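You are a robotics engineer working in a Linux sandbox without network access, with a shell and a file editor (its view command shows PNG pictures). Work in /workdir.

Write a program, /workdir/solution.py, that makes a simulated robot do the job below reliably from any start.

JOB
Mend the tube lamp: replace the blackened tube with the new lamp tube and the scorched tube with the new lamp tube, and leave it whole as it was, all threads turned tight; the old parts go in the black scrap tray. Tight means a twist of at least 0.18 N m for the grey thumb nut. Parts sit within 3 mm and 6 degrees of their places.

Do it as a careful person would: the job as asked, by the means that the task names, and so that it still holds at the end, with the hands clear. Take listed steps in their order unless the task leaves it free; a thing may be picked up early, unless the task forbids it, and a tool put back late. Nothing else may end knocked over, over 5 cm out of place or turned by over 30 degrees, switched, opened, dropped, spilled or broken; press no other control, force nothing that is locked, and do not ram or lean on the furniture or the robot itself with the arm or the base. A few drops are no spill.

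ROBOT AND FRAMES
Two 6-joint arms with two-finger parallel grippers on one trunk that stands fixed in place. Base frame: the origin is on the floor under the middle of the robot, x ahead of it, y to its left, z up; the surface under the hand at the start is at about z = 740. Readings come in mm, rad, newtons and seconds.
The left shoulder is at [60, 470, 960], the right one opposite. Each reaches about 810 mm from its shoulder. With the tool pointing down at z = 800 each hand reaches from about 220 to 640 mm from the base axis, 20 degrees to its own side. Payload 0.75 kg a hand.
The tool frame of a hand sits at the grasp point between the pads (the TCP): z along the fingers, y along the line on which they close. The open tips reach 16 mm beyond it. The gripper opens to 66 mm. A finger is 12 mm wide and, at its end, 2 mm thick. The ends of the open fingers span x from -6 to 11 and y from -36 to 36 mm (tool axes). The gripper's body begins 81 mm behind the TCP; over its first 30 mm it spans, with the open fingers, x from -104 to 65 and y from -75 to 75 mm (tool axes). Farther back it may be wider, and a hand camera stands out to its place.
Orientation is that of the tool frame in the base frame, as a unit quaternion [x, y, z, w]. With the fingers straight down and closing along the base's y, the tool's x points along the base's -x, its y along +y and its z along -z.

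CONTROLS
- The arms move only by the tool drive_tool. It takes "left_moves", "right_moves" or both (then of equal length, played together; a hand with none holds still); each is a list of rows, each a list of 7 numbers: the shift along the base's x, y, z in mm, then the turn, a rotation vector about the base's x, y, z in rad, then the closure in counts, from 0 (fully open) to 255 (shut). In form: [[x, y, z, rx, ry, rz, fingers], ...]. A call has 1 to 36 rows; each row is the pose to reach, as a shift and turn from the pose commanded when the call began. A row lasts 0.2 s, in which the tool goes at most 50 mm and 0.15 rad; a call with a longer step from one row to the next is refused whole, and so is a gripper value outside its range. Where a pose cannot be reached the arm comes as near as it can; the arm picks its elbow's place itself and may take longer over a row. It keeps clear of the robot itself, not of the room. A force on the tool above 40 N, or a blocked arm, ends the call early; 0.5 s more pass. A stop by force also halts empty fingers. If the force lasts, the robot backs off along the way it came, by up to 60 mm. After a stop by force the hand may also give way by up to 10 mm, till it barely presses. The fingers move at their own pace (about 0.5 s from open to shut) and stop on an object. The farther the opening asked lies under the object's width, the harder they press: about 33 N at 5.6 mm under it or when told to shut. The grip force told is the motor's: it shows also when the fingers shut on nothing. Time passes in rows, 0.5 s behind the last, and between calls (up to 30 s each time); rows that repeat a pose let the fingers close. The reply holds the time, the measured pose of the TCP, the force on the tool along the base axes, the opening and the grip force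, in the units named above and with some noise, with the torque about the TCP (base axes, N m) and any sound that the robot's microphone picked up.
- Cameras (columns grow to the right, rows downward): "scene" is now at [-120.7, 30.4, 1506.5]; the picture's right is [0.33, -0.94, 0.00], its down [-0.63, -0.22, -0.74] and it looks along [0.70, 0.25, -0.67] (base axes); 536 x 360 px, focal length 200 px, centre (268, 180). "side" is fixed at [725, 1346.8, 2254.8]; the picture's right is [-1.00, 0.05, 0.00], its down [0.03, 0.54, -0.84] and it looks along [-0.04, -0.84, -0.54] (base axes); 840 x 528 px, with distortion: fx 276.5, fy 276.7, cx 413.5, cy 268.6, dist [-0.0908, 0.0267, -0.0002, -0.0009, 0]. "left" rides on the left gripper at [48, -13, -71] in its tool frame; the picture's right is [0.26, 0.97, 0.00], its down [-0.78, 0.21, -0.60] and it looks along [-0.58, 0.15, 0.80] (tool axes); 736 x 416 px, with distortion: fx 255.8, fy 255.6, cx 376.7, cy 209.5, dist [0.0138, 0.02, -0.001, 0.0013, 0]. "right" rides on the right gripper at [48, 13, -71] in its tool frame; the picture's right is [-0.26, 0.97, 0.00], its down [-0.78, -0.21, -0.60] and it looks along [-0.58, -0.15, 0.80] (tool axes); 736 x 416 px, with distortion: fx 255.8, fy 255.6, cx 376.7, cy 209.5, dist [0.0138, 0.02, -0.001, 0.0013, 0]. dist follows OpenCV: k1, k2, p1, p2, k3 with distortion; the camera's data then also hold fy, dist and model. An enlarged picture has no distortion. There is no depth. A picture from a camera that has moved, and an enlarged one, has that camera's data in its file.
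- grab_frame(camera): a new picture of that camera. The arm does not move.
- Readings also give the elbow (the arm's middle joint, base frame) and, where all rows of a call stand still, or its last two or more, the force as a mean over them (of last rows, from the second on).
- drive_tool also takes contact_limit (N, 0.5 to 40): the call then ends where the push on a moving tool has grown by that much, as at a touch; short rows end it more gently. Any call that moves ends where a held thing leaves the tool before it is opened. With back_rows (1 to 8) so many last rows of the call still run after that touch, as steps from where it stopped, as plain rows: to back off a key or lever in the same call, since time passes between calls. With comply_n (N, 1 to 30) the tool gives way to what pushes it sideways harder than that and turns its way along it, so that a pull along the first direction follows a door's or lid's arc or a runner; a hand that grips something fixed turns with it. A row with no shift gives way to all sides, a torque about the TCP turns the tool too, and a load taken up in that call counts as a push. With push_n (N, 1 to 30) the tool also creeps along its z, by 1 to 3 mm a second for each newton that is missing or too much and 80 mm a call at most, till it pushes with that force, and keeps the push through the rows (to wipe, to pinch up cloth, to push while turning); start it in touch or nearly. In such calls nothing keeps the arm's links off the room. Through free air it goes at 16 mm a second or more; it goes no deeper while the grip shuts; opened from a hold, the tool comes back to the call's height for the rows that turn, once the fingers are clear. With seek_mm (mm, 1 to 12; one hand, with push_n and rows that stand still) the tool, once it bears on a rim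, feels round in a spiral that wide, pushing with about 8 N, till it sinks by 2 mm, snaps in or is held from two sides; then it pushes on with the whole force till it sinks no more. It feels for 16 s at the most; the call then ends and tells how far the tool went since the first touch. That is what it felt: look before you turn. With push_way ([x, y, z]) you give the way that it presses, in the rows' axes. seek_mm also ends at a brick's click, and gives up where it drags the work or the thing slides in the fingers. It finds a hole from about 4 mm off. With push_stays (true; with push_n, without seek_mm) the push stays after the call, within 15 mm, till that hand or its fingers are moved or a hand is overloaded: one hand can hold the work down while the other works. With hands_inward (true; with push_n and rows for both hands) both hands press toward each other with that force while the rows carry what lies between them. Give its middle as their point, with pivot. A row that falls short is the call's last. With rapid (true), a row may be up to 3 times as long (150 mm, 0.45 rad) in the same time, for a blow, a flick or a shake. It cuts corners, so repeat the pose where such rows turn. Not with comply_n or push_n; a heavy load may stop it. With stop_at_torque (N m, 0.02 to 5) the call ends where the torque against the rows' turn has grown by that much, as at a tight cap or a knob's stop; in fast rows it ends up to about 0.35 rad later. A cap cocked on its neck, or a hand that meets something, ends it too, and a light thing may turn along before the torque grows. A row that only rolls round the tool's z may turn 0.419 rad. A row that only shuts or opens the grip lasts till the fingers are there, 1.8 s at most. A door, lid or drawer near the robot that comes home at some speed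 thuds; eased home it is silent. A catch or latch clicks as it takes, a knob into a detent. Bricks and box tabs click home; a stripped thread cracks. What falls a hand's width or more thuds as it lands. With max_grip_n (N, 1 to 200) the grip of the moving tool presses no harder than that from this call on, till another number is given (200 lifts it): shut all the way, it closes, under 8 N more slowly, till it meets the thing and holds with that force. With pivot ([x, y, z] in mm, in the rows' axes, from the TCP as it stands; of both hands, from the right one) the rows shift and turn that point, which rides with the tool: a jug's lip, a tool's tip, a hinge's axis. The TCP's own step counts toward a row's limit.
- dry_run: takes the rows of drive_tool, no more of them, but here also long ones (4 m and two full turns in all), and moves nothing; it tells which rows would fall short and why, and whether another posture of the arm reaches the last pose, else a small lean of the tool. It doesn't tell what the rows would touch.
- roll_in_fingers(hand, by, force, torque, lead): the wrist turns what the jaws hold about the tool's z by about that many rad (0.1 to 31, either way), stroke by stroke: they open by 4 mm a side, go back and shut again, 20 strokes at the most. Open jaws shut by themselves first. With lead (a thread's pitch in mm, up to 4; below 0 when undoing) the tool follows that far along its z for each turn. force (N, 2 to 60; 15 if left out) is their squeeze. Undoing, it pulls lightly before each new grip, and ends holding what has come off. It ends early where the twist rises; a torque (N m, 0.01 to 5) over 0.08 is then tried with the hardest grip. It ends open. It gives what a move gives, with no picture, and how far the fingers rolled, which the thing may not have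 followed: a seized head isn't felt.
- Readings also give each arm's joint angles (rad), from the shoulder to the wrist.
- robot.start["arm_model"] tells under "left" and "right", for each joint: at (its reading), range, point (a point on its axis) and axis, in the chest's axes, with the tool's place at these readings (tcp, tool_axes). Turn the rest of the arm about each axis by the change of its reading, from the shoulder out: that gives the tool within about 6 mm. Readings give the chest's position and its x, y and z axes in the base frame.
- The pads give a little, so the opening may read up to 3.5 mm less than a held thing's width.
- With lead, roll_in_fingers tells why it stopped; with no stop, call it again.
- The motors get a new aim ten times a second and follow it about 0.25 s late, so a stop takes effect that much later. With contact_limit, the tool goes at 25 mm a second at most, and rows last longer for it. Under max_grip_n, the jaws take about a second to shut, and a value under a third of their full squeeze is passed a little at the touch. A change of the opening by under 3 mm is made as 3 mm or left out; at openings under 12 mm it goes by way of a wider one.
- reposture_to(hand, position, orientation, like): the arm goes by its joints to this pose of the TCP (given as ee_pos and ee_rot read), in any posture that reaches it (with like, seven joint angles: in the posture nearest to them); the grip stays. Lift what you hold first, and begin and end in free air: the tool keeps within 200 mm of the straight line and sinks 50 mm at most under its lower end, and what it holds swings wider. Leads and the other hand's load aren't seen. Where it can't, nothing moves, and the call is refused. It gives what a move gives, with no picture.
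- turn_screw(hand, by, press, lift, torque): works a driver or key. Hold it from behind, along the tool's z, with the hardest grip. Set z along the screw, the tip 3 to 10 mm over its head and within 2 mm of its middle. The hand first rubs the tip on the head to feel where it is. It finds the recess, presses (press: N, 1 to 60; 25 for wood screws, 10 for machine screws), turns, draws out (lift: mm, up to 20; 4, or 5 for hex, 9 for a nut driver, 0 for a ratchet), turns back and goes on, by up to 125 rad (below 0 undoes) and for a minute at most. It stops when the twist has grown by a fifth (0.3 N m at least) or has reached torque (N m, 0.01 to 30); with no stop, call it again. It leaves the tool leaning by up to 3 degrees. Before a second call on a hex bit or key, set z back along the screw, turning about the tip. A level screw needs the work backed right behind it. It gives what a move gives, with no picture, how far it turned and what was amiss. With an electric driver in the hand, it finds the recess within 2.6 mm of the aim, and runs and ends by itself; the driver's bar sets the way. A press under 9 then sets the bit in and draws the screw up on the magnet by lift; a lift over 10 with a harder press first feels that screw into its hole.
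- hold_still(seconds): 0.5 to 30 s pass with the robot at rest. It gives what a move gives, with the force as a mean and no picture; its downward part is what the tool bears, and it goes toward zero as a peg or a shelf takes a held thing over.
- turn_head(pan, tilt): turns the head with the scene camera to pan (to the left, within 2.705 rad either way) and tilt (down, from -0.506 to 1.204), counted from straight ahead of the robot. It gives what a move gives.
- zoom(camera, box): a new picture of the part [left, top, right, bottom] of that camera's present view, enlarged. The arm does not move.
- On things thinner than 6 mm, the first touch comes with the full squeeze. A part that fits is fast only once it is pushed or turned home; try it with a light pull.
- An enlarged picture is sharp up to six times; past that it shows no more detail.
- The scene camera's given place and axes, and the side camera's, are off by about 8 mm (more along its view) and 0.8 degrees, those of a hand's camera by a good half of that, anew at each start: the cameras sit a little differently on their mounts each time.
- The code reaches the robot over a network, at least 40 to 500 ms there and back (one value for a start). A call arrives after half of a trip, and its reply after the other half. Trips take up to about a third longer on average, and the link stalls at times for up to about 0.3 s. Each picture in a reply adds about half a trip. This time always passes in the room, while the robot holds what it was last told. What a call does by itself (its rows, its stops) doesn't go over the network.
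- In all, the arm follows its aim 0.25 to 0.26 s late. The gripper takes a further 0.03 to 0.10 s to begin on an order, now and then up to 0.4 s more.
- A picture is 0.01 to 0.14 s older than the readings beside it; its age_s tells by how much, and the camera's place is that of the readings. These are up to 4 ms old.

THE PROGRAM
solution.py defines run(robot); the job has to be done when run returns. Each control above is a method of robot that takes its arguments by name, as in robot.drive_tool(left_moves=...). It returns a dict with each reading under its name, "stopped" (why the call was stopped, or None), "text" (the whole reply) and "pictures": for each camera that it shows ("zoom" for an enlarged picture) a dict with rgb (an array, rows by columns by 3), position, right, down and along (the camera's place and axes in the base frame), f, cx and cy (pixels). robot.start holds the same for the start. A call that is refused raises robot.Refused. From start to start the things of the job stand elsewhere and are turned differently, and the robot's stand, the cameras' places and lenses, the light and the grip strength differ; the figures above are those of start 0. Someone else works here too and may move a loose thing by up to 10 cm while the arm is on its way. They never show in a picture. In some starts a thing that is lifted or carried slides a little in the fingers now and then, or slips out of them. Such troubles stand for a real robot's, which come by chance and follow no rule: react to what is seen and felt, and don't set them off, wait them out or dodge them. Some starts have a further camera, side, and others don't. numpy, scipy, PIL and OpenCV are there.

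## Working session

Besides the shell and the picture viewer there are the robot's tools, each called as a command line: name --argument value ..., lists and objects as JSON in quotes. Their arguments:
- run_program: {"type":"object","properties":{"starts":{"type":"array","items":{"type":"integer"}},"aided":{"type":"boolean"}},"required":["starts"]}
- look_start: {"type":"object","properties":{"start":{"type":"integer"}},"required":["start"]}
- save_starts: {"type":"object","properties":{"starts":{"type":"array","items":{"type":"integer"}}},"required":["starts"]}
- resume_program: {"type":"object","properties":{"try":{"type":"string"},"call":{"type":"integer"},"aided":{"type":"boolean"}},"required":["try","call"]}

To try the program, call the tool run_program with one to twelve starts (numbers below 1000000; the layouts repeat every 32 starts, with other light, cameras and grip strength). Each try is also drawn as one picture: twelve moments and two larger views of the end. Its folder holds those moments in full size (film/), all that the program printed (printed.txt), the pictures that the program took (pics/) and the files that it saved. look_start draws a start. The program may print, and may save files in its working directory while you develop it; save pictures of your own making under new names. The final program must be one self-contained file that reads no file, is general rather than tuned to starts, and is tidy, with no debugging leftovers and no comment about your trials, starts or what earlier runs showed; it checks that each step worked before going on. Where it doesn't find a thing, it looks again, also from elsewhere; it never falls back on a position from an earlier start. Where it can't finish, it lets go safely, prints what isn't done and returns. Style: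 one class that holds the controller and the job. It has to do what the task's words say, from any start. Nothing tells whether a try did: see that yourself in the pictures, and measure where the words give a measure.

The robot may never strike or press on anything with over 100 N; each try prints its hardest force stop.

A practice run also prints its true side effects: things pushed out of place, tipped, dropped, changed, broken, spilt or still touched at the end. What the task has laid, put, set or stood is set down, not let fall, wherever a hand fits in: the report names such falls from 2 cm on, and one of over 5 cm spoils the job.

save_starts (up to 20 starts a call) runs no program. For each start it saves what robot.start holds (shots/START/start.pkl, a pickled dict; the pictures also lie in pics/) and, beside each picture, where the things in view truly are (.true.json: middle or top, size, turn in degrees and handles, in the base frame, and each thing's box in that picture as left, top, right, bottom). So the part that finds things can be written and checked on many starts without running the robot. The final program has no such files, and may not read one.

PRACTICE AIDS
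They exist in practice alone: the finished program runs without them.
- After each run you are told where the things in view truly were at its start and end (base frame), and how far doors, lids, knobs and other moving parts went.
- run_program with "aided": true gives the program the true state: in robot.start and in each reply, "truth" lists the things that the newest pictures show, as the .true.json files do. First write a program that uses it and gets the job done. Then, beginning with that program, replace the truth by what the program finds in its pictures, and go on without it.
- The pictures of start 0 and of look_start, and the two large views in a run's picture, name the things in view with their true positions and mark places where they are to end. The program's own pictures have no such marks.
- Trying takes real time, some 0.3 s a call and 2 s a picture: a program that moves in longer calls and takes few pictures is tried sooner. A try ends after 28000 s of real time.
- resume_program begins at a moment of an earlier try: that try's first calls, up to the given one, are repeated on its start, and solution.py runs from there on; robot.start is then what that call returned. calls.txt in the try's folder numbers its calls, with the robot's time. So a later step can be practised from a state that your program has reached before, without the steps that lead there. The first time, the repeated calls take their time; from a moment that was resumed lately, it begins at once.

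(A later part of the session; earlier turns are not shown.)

```bash
cd /workdir && ls && wc -l src/*.py
```

```text
__pycache__
benches.pkl
dev
ev.sh
fakes.pkl
fit.py
geo.py
kin.py
kin_data.pkl
lay.py
lib.py
maps.pkl
mdl.py
mk.sh
off.py
off2.py
old
pics
py
rep.py
runs
s73_314.pkl
sh.py
sheet.py
shots
solution.py
src
src_ctx5
src_ctx6
start0
summ.py
t1.py
t10.py
t11.py
t12.py
t13.py
t14.py
t15.py
t16.py
t17.py
t18.py
t19.py
t2.py
t20.py
t21.py
t22.py
t23.py
t24.py
t3.py
t4.py
t5.py
t6.py
t7.py
t8.py
t9.py
trk.py
truth.py
v
wood.pkl
   233 src/a_geo.py
   268 src/b_vision.py
   170 src/c_models.py
   339 src/d_ctl.py
   205 src/e_find.py
   137 src/f_plan.py
   576 src/g_job.py
  1928 total
```

```bash
cd /workdir && cat src/a_geo.py src/b_vision.py
```

```text
"""Mend the tube lamp. Lengths are in mm, angles in rad unless a name says degrees."""
from functools import partial
from itertools import product
from types import SimpleNamespace as Record

import cv2
import numpy as np
from scipy.optimize import least_squares
from scipy.spatial import KDTree
from scipy.spatial.transform import Rotation

X, Y, Z = np.eye(3)
TABLE = 740.0


# ---------------------------------------------------------------- geometry

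def shift(x=0.0, y=0.0, z=0.0):
    pose = np.eye(4)
    pose[:3, 3] = x, y, z
    return pose


def rotation(vector):
    pose = np.eye(4)
    pose[:3, :3] = cv2.Rodrigues(np.array(vector, float))[0]
    return pose


def turn(axis, degrees):
    return rotation(axis * np.radians(degrees))


def about(point, pose):
    """The motion `pose`, made about a point."""
    return shift(*point) @ pose @ shift(*-np.asarray(point, float))


def inverse(pose):
    result = np.eye(4)
    result[:3, :3] = pose[:3, :3].T
    result[:3, 3] = -pose[:3, :3].T @ pose[:3, 3]
    return result


def apply(pose, points):
    return np.asarray(points, float) @ pose[:3, :3].T + pose[:3, 3]


def rotvec(pose):
    return Rotation.from_matrix(pose[:3, :3]).as_rotvec()


def difference(goal, pose):
    """Shift and turn, in the common frame, that lead from pose to goal."""
    return np.r_[goal[:3, 3] - pose[:3, 3], rotvec(goal @ inverse(pose))]


def norm(vector):
    return float(np.linalg.norm(vector))


def unit(vectors):
    return vectors / (np.linalg.norm(vectors, axis=-1, keepdims=True) + 1e-12)


def wrap(degrees):
    return (degrees + 180) % 360 - 180


def yaw_of(pose):
    return np.degrees(np.arctan2(pose[1, 0], pose[0, 0]))


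def on_table(x, y, yaw):
    return shift(x, y, TABLE) @ turn(Z, yaw)


def levelled(pose):
    return shift(*pose[:3, 3]) @ turn(Z, yaw_of(pose))


def hand(point, heading, lean=0.0):
    """Tool pose, fingers down; the camera looks, and the fingers lean, toward the heading."""
    return shift(*point) @ turn(Z, heading) @ turn(Y, 180 - lean)


def pinch(point, heading, lean=0.0):
    """Tool pose with the pads' middle over a point and the lowest fingertip at its height."""
    pose = hand([0, 0, 0], heading, lean)
    pad, low = apply(pose, [3, 0, 9]), apply(pose, [[0, 0, 16], [9.6, 0, 16]])[:, 2].min()
    return shift(*(np.asarray(point) - [pad[0], pad[1], low])) @ pose


def lattice(low, high, pitch):
    """Points that fill a box."""
    ticks = (np.linspace(a, b, int((b - a) / pitch) + 2) for a, b in zip(low, high))
    return np.stack(np.meshgrid(*ticks), -1).reshape(-1, len(low))


def ease(count):
    return (1 - np.cos(np.pi * np.arange(1, count + 1) / count)) / 2


# ---------------------------------------------------------------- the arms

UPPER, OFFSET, FOREARM, WRIST, REACH = 300.0, 59.7, 300.0, 199.7, 603.0
JOINTS = [0, 1, 3, 4, 5, 6]
STIFFNESS = np.array([62.0, 300, 300, 60, 160, 9])
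JOINT_LOW = np.array([-2.6, -1.4, 0.40, -1.9, 0.25, -2.97])
JOINT_HIGH = np.array([2.6, 1.17, 2.90, 1.9, 2.13, 2.97])
HAND_BOXES = (((-29, -45, -70), (27, 45, -35)), ((-30, -78, -97), (30, 78, -70)), ((30, -36, -100), (65, 36, -62)),
              ((-104, -35, -140), (-30, 35, -85)), ((-36, -42, -240), (36, 42, -97)))
HAND_POINTS = np.concatenate([lattice(*box, 22) for box in HAND_BOXES])


def chain(arm, q):
    """The frames of the six joints and of the tool."""
    frames = [shift(*arm.shoulder) @ rotation(arm.sign * q[0] * Z)]
    for step, axis, angle in ((shift(), Y, q[1]), (shift(OFFSET, 0, UPPER), Y, q[2]),
                              (shift(z=FOREARM), arm.sign * Z, q[3]), (shift(), Y, q[4]),
                              (shift(), arm.sign * Z, q[5]), (shift(z=WRIST), Z, 0.0)):
        frames.append(frames[-1] @ step @ rotation(axis * angle))
    return frames


def forward(arm, q):
    return chain(arm, q)[-1]


def jacobian(arm, q):
    frames = chain(arm, q)
    roll = arm.sign * Z
    axes = [f[:3, :3] @ a for f, a in zip(frames, (roll, Y, Y, roll, Y, roll))]
    return np.array([np.r_[np.cross(a, frames[-1][:3, 3] - f[:3, 3]), a]
                     for f, a in zip(frames, axes)]).T


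def solve(arm, pose):
    """Joint angles for a tool pose, or for a stack of poses; one too far away gives a straight elbow."""
    wrist = pose[..., :3, 3] - WRIST * pose[..., :3, 2] - arm.shoulder
    azimuth = np.arctan2(wrist[..., 1], wrist[..., 0])
    upper, kink = np.hypot(OFFSET, UPPER), np.arctan2(OFFSET, UPPER)
    elbow = np.arccos(np.clip(((wrist ** 2).sum(-1) - upper ** 2 - FOREARM ** 2) / (2 * upper * FOREARM), -1, 1))
    lift = (np.arctan2(np.hypot(wrist[..., 0], wrist[..., 1]), wrist[..., 2])
            - np.arctan2(FOREARM * np.sin(elbow), upper + FOREARM * np.cos(elbow)))
    forearm = Rotation.from_euler("ZY", np.stack([azimuth, lift + elbow], -1)).as_matrix()
    m = np.moveaxis(forearm.swapaxes(-1, -2) @ pose[..., :3, :3], (-2, -1), (0, 1))
    return np.stack([arm.sign * azimuth, lift - kink, elbow + kink, arm.sign * np.arctan2(m[1, 2], m[0, 2]),
                     np.arccos(np.clip(m[2, 2], -1, 1)), arm.sign * np.arctan2(m[2, 1], -m[2, 0])], -1)


def gravity(q):
    """Levers of the arm's own weight at each joint, in m."""
    fore = np.sin(q[1] + q[2])
    grip = fore * np.cos(q[4]) + np.cos(q[1] + q[2]) * np.sin(q[4]) * np.cos(q[3])
    elbow = 0.3 * fore + 0.07 * grip
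    return np.array([0, 0.3 * np.sin(q[1]) + 0.06 * np.cos(q[1]) + elbow * 0.7, elbow,
                     0.3 * fore * np.sin(q[4]) * np.sin(q[3]), 0.3 * grip, 0])


def hand_points(poses):
    poses = np.array(poses)
    return HAND_POINTS @ poses[:, :3, :3].swapaxes(1, 2) + poses[:, None, :3, 3]


def hand_gaps(poses, others):
    """How far a hand at each of a stack of poses stays from one at any of the other poses, up to 60 mm."""
    distances, _ = KDTree(hand_points(others).reshape(-1, 3)).query(hand_points(poses), distance_upper_bound=60)
    return np.minimum(distances.min(1), 60)


def facing(arm, poses):
    """The poses' places, turned about the vertical so that their x points away from the arm's shoulder."""
    outward = unit((poses[..., :3, 3] - arm.shoulder) * [1, 1, 0])
    result = poses.copy()
    result[..., :3, :3] = np.stack([outward, np.cross(Z, outward), 0 * outward + Z], -1)
    return result


def waist_lever(arm, poses):
    """The lever that a push along a pose's y has about the arm's first joint, which is the softest."""
    return abs(np.cross(poses[..., :3, 3] - arm.shoulder, poses[..., :3, 1])[..., 2])


def within_reach(arm, pose):
    """The pose, drawn in level toward the shoulder as far as the arm's length demands."""
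    wrist = apply(pose, -WRIST * Z) - arm.shoulder
    excess = norm(wrist[:2]) - np.sqrt(max((REACH - 4) ** 2 - wrist[2] ** 2, 0))
    return shift(*-max(excess, 0) * unit(wrist[:2])) @ pose


# ---------------------------------------------------------------- the map of the table

MAP_LOW, MAP_HIGH, MAP_CELL = np.array([150.0, -750.0]), np.array([900.0, 950.0]), 5.0
MAP_POINTS = np.dstack([*np.meshgrid(*(np.arange(a, b, MAP_CELL) for a, b in zip(MAP_LOW, MAP_HIGH))),
                        np.full(((MAP_HIGH - MAP_LOW) / MAP_CELL).astype(int)[::-1], TABLE)])



def corners(low, high):
    return np.array([[x, y, z] for x in (low[0], high[0]) for y in (low[1], high[1]) for z in (low[2], high[2])], float)


def footprint(pose, box, grow=0.0):
    cells = (apply(pose, corners(*np.array(box) + [[-grow], [grow]]))[:, :2] - MAP_LOW) / MAP_CELL
    covered = np.zeros(MAP_POINTS.shape[:2], np.uint8)
    return cv2.fillConvexPoly(covered, cv2.convexHull(cells.round().astype(np.int32)), 1) > 0


def depths(region):
    """How far each cell lies inside a region of the map; below zero outside it."""
    inside = np.pad(region, 1).astype(np.uint8)
    distance = cv2.distanceTransform(inside, cv2.DIST_L2, 5) - cv2.distanceTransform(1 - inside, cv2.DIST_L2, 5)
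    return distance[1:-1, 1:-1] * MAP_CELL


def map_values(field, points):
    cells = np.clip(((points[..., :2] - MAP_LOW) / MAP_CELL).round().astype(int), 0, np.array(field.shape[::-1]) - 1)
    return field[cells[..., 1], cells[..., 0]]


def least(field, poses, box):
    """The least value of a map under a box, for each of a stack of poses."""
    points = lattice(box[0][:2], box[1][:2], 30) @ poses[:, :2, :2].swapaxes(1, 2) + poses[:, None, :2, 3]
    return map_values(field, points).min(1)


def arrange(points, yaws):
    """A stack of level poses: each of the points with each of the yaws."""
    poses = np.repeat([turn(Z, yaw) for yaw in yaws], len(points), 0)
    poses[:, :3, 3] = np.tile(points, (len(yaws), 1))
    return poses

# ---------------------------------------------------------------- edge models and pictures

def edge(points, along, faces, radius=0.0, kind="edge"):
    """Samples of one edge. kind: edge, seam (a dark line), rim (dark to its left) or outline (of a cylinder)."""
    points = np.array(points, float)
    spread = lambda value: np.broadcast_to(np.array(value, float), points.shape)
    fill = lambda value: np.full(len(points), value)
    return dict(points=points, along=spread(along), face1=spread(faces[0]), face2=spread(faces[-1]),
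                radius=fill(float(radius)), seam=fill(kind == "seam"), rim=fill(kind == "rim"),
                outline=fill(kind == "outline"),
                pitch=fill(np.linalg.norm(np.diff(points, axis=0), axis=1).mean()))


def line(start, end, faces, count, **options):
    start, end = np.array(start, float), np.array(end, float)
    steps = (np.arange(count)[:, None] + 0.5) / count
    return edge(start + steps * (end - start), unit(end - start), faces, **options)


def ring(centre, radius, count, faces=(Z,)):
    angles = np.arange(count) * 2 * np.pi / count
    radial = np.c_[np.cos(angles), np.sin(angles), 0 * angles]
    return edge(centre + radius * radial, np.cross(Z, radial), [radial if f is None else f for f in faces])


def model(edges, solids=(), centre=(0, 0, 0)):
    fields = {key: np.concatenate([e[key] for e in edges]) for key in edges[0]}
    return Record(solids=[np.array(s, float) for s in solids], centre=np.array(centre, float), **fields)


def hidden(points, eye, solids):
    sight = eye - points
    sight[abs(sight) < 1e-6] = 1e-6
    length = np.linalg.norm(sight, axis=1)
    result = np.zeros(len(points), bool)
    for low, high in solids:
        a, b = (low + 0.7 - points) / sight, (high - 0.7 - points) / sight
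        enter, leave = np.minimum(a, b).max(1), np.maximum(a, b).min(1)
        result |= (leave > np.maximum(enter, 0)) & (enter < 1) & (leave * length > 1.5)
    return result


def seen_from(shape, eye):
    """The model's edge points as they appear from an eye, and which of them show."""
    sight = unit(eye - shape.points)
    a, b = (sight * shape.face1).sum(1), (sight * shape.face2).sum(1)
    outward = unit(np.cross(sight, shape.along))
    outward *= np.where(((shape.face1 + shape.face2) * outward).sum(1) < 0, -1, 1)[:, None]
    shows = np.where(shape.radius != 0, (np.minimum(a, b) < 0.1) & (np.maximum(a, b) > -0.1),
                     np.maximum(a, b) > 0.08) | shape.outline
    points = shape.points + outward * shape.radius[:, None]
    return points, shows & ~hidden(points, eye, shape.solids)


def make_view(picture, pose):
    image = cv2.GaussianBlur(np.ascontiguousarray(picture["rgb"], np.uint8), (0, 0), 0.8)
    return Record(pose=pose, image=image, size=np.array(image.shape[1::-1]),
                  focal=np.array([picture["f"], picture.get("fy", picture["f"])], float),
                  centre=np.array([picture["cx"], picture["cy"]]) - 0.5,
                  lens=np.array(picture.get("dist", np.zeros(5)), float),
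                  blocked=np.zeros(image.shape[:2], np.uint8))


def pixels(view, points):
    local = apply(inverse(view.pose), points)
    depth = np.maximum(local[..., 2], 2.0)
    x, y, k = local[..., 0] / depth, local[..., 1] / depth, view.lens
    r = np.minimum(x * x + y * y, 4)
    scale = 1 + r * (k[0] + r * k[1])
    return np.stack([x * scale + 2 * k[2] * x * y + k[3] * (r + 2 * x * x),
                     y * scale + k[2] * (r + 2 * y * y) + 2 * k[3] * x * y], -1) * view.focal + view.centre


def in_picture(view, spots, margin=4):
    return ((spots > margin) & (spots < view.size - 1 - margin)).all(-1)


def is_clear(view, spots):
    cells = np.clip(spots, 0, view.size - 1).astype(int)
    return in_picture(view, spots) & (view.blocked[cells[..., 1], cells[..., 0]] == 0)


def block(view, points):
    """Mark what the convex hull of the points covers in a view."""
    spots = np.clip(pixels(view, points), -20000, 20000)
    cv2.fillConvexPoly(view.blocked, cv2.convexHull(spots.astype(np.int32)), 1)


def project(view, shape, pose):
    points, shows = seen_from(shape, apply(inverse(pose), view.pose[:3, 3]))
    world = apply(pose, points)
    depth = apply(inverse(view.pose), world)[:, 2]
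    spots = pixels(view, world)
    tangent = pixels(view, world + shape.along @ pose[:3, :3].T) - spots
    length = np.linalg.norm(tangent, axis=1)
    index = np.flatnonzero(shows & (depth > 20) & (length * depth > 0.2 * view.focal[0]) & in_picture(view, spots))
    return Record(total=shows.sum(), points=points[index], spots=spots[index], seam=shape.seam[index], rim=shape.rim[index],
                  normal=unit(tangent[index])[:, ::-1] * [-1, 1], clear=is_clear(view, spots[index]),
                  weight=np.minimum(1, length * shape.pitch / 5)[index])


def find_edges(view, samples, reach):
    """The four strongest edges across each sample: their places along its normal, and a belief in each."""
    steps = np.arange(-reach - 2, reach + 3)
    grid = (samples.spots[:, None] + steps[:, None] * samples.normal[:, None]).astype(np.float32)
    side = (samples.normal[:, None, ::-1] * [1, -1]).astype(np.float32)
    profile = np.mean([cv2.remap(view.image, grid + k * side, None, cv2.INTER_LINEAR, borderMode=cv2.BORDER_REPLICATE)
                       for k in (-3, -1.5, 0, 1.5, 3)], axis=0, dtype=np.float32)
    blocked = cv2.remap(view.blocked, grid, None, cv2.INTER_NEAREST, borderValue=1)[:, 2:-2]
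    grey = np.pad(profile.mean(2), ((0, 0), (1, 1)), "edge")
    strength = np.where(samples.seam[:, None], np.minimum(grey[:, 4:], grey[:, :-4]) - grey[:, 2:-2],
                        np.linalg.norm(profile[:, 2:] - profile[:, :-2], axis=2) / 2)
    strength = np.where(samples.rim[:, None], grey[:, 3:-1] - grey[:, 1:-3] - 8, strength)
    a, b, c = strength[:, :-2], strength[:, 1:-1], strength[:, 2:]
    peaks = np.where((b >= a) & (b > c) & (b > 2) & (blocked == 0), b, 0) * samples.clear[:, None]
    places = steps[2:-2] + 0.5 * (a - c) / np.minimum(a - 2 * b + c, -1e-6)
    best = np.argsort(-peaks, axis=1)[:, :4]
    peaks = np.take_along_axis(peaks, best, 1)
    samples.found = (samples.spots * samples.normal).sum(1)[:, None] + np.take_along_axis(places, best, 1)
    samples.belief = peaks / (peaks + 5)
    samples.washed_out = profile.min((1, 2)) > 240


def track(views, shape, guess, doubt, reaches=(14, 7, 4, 3), start=None):
    """Fit a model's pose to the edges in the views. doubt: mm and degrees along the model's axes.

    The result tells the share of the edges in view that match, and how much of the whole model they cover."""
    prior = np.diag(1 / np.r_[doubt[:3], np.radians(doubt[3:])] ** 2)
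    pose = guess if start is None else start
    offset = about(-shape.centre, inverse(guess) @ pose)
    x = np.r_[offset[:3, 3], rotvec(offset)]
    for reach in reaches:
        used = [(view, project(view, shape, pose)) for view in views]
        used = [(view, s) for view, s in used if s.clear.sum() > 3]
        if not used:
            return Record(pose=guess, score=0.0, share=0.0, support=0.0, cover=0.0, spread=np.array(doubt))
        for view, s in used:
            find_edges(view, s, reach)
        for blur in np.geomspace(reach * 0.6, max(reach * 0.22, 0.7), 5):
            matrix, pull = prior.copy(), -prior @ x
            for view, s in used:
                probes = s.points + np.vstack([np.zeros(3), 0.1 * np.eye(3)])[:, None]
                across = (pixels(view, apply(pose, probes)) * s.normal).sum(2)
                slope = (across[1:] - across[0]).T / 0.1
                s.rows = np.c_[slope, np.cross(s.points - shape.centre, slope)]
                s.miss = s.found - across[0][:, None]
                match = s.belief * np.exp(-0.5 * (s.miss / blur) ** 2)
                s.match = match / (match.sum(1)[:, None] + 0.15)
                weight = 0.3 * s.weight / blur ** 2
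                matrix += s.rows.T @ (s.rows * (weight * s.match.sum(1))[:, None])
                pull += s.rows.T @ (weight * (s.match * s.miss).sum(1))
            x = x + np.linalg.solve(matrix, pull)
            pose = guess @ about(shape.centre, shift(*x[:3]) @ rotation(x[3:]))
    match = np.concatenate([s.match.max(1) for _, s in used])
    weight = np.concatenate([s.weight * s.clear * np.where(s.washed_out & (s.match.max(1) < 0.5), 0.25, 1) for _, s in used])
    support = weight @ (match > 0.5)
    return Record(pose=pose, score=weight @ (1.5 * match - 0.5) - 0.5 * x @ prior @ x, support=support,
                  share=support / weight.sum(), cover=(match > 0.5).sum() / sum(s.total for _, s in used),
                  spread=np.sqrt(np.diag(np.linalg.inv(matrix))) * [1, 1, 1, 57.3, 57.3, 57.3])


def edge_maps(image, blocked, blur):
    """For eight directions, how much of an edge with that normal lies near each pixel."""
    gx, gy = cv2.Sobel(image, cv2.CV_32F, 1, 0) / 8, cv2.Sobel(image, cv2.CV_32F, 0, 1) / 8
    total = np.sqrt((gx ** 2 + gy ** 2).sum(2))
    maps = []
    for angle in np.arange(8) * np.pi / 8:
        part = np.linalg.norm(gx * np.float32(np.cos(angle)) + gy * np.float32(np.sin(angle)), axis=2)
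        part = np.where((part > 0.93 * total) & (blocked == 0), part / (part + 6), 0).astype(np.float32)
        maps.append(cv2.GaussianBlur(cv2.dilate(part, np.ones((3, 3))), (0, 0), blur))
    return np.array(maps)


def direction_bins(normals):
    return np.round(np.arctan2(normals[:, 1], normals[:, 0]) / np.pi * 8).astype(int) % 8


def peaks_of(score, count, apart=9):
    rows, columns = np.nonzero(score == cv2.dilate(score, np.ones((apart, apart))))
    order = np.argsort(-score[rows, columns])[:count]
    return list(zip(rows[order], columns[order]))


def locate(view, shape, guess, doubt, reach=30, swing=False):
    """Like track, but first slides the model over the picture by up to `reach` pixels.

    With swing, the camera's own turn is in doubt as well as the thing's place."""
    maps = np.pad(edge_maps(view.image, view.blocked, 2), ((0, 0), (reach, reach), (reach, reach)))
    eye, centre = view.pose[:3, 3], apply(guess, shape.centre)
    sight, leeway = unit(centre - eye), guess[:3, :3] * doubt[:3]
    slope = (pixels(view, centre + 0.01 * leeway.T) - pixels(view, centre)).T / 0.01
    gain = leeway @ np.linalg.pinv(slope)
    depth_step = sight * min(10, 1 / norm(np.linalg.solve(leeway, sight)))
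    starts = []
    for nearer in (0, -1, 1):
        for spin in (0, -doubt[5], doubt[5]):
            base = shift(*nearer * depth_step) @ guess @ about(shape.centre, turn(Z, spin))
            s = project(view, shape, base)
            score = np.zeros((2 * reach + 1, 2 * reach + 1), np.float32)
            for (u, v), k, weight in zip(s.spots.astype(int) + reach, direction_bins(s.normal), s.weight):
                score += weight * maps[k, v - reach:v + reach + 1, u - reach:u + reach + 1]
            for v, u in peaks_of(score, 3):
                slide = gain @ [u - reach, v - reach]
                starts.append((score[v, u], shift(*slide) @ base))
                if swing:
                    starts.append((score[v, u], about(eye, rotation(np.cross(sight, unit(centre + slide - eye)))) @ base))
    starts = [guess] + [pose for _, pose in sorted(starts, key=lambda start: -start[0])[:16 if swing else 8]]
    best = max((track([view], shape, guess, doubt, (8, 4, 3), start) for start in starts), key=lambda fit: fit.score)
    return max(best, track([view], shape, guess, doubt, start=best.pose), key=lambda fit: fit.score)


def top_view(view, height, low, high, cell):
    """The view laid on a level plane: the picture, and where it shows nothing."""
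    xs, ys = np.meshgrid(np.arange(low[0], high[0], cell), np.arange(low[1], high[1], cell))
    points = np.dstack([xs, ys, np.full(xs.shape, height)])
    spots = pixels(view, points)
    steep = unit(view.pose[:3, 3] - points)[..., 2] > 0.5
    shown = is_clear(view, spots) & steep & (apply(inverse(view.pose), points)[..., 2] > 20)
    return cv2.remap(view.image, spots.astype(np.float32), None, cv2.INTER_LINEAR), (~shown).astype(np.uint8)


def search(view, shape, low, high, yaws, cell, count, floor=TABLE):
    """Places where a model might stand on a floor, from a view laid on the plane of its top."""
    level = shape.centre[2]
    points, shows = seen_from(shape, shape.centre + 2000 * Z)
    shows &= (abs(points[:, 2] - level) < 10) & (abs(shape.along[:, 2]) < 0.5)
    margin = int(np.linalg.norm(points[shows, :2], axis=1).max() / cell) + 2
    image, blind = top_view(view, floor + level, np.array(low) - margin * cell, np.array(high) + margin * cell, cell)
    blind = cv2.dilate(blind, np.ones((3, 3)))
    maps = np.where(blind, np.float32(0.08), edge_maps(image, blind, 1.5))
    height, width = np.array(blind.shape) - 2 * margin
    scores = np.zeros((len(yaws), height, width), np.float32)
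    for score, yaw in zip(scores, yaws):
        spots = np.round(apply(turn(Z, yaw), points[shows])[:, :2] / cell).astype(int) + margin
        bins = direction_bins(apply(turn(Z, yaw + 90), shape.along[shows]))
        for (u, v), k, pitch in zip(spots, bins, shape.pitch[shows]):
            score += np.float32(pitch) * maps[k, v:v + height, u:u + width]
    return [shift(low[0] + u * cell, low[1] + v * cell, floor) @ turn(Z, yaws[scores[:, v, u].argmax()])
            for v, u in peaks_of(scores.max(0), count, 5)]


def tint(colours):
    """Redness and yellowness, whatever the brightness."""
    return -np.diff(np.log(np.asarray(colours) + 8.0), axis=-1)


def wood_likeness(views, lamp):
    """For one camera's views laid on the table: near 1 where they show wood, less elsewhere, nan where blind."""
    label = apply(lamp, [[s * 115, y, FLANGE] for s in SIDES for y in (105, 120, 135)])
    white = np.median(tint(np.concatenate([sample(view, label) for view in views] + [[[200] * 3]])), axis=0)
    tints = []
    for view in views:
        view = Record(**{**vars(view), "blocked": view.blocked.copy()})
        block(view, apply(lamp, corners(*LAMP_BOX)))
        image, blind = top_view(view, TABLE, MAP_LOW, MAP_HIGH, MAP_CELL)
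        tints.append(np.where((blind | (image.min(2) > 215))[..., None], np.nan, tint(image) - white).astype(np.float32))
    tints = np.array(tints)
    middle = tints[:, (abs(MAP_POINTS[..., :2] - [450, 150]) < [150, 500]).all(2)].reshape(-1, 2)
    wood = np.median(middle[middle[:, 1] > np.nanmedian(middle[:, 1])], axis=0)
    return (tints @ wood - abs(tints @ [wood[1], -wood[0]])) / (wood @ wood)


def sample(view, points):
    spots = pixels(view, points)
    cells = spots[is_clear(view, spots)].round().astype(int)
    return view.image[cells[:, 1], cells[:, 0]]
```

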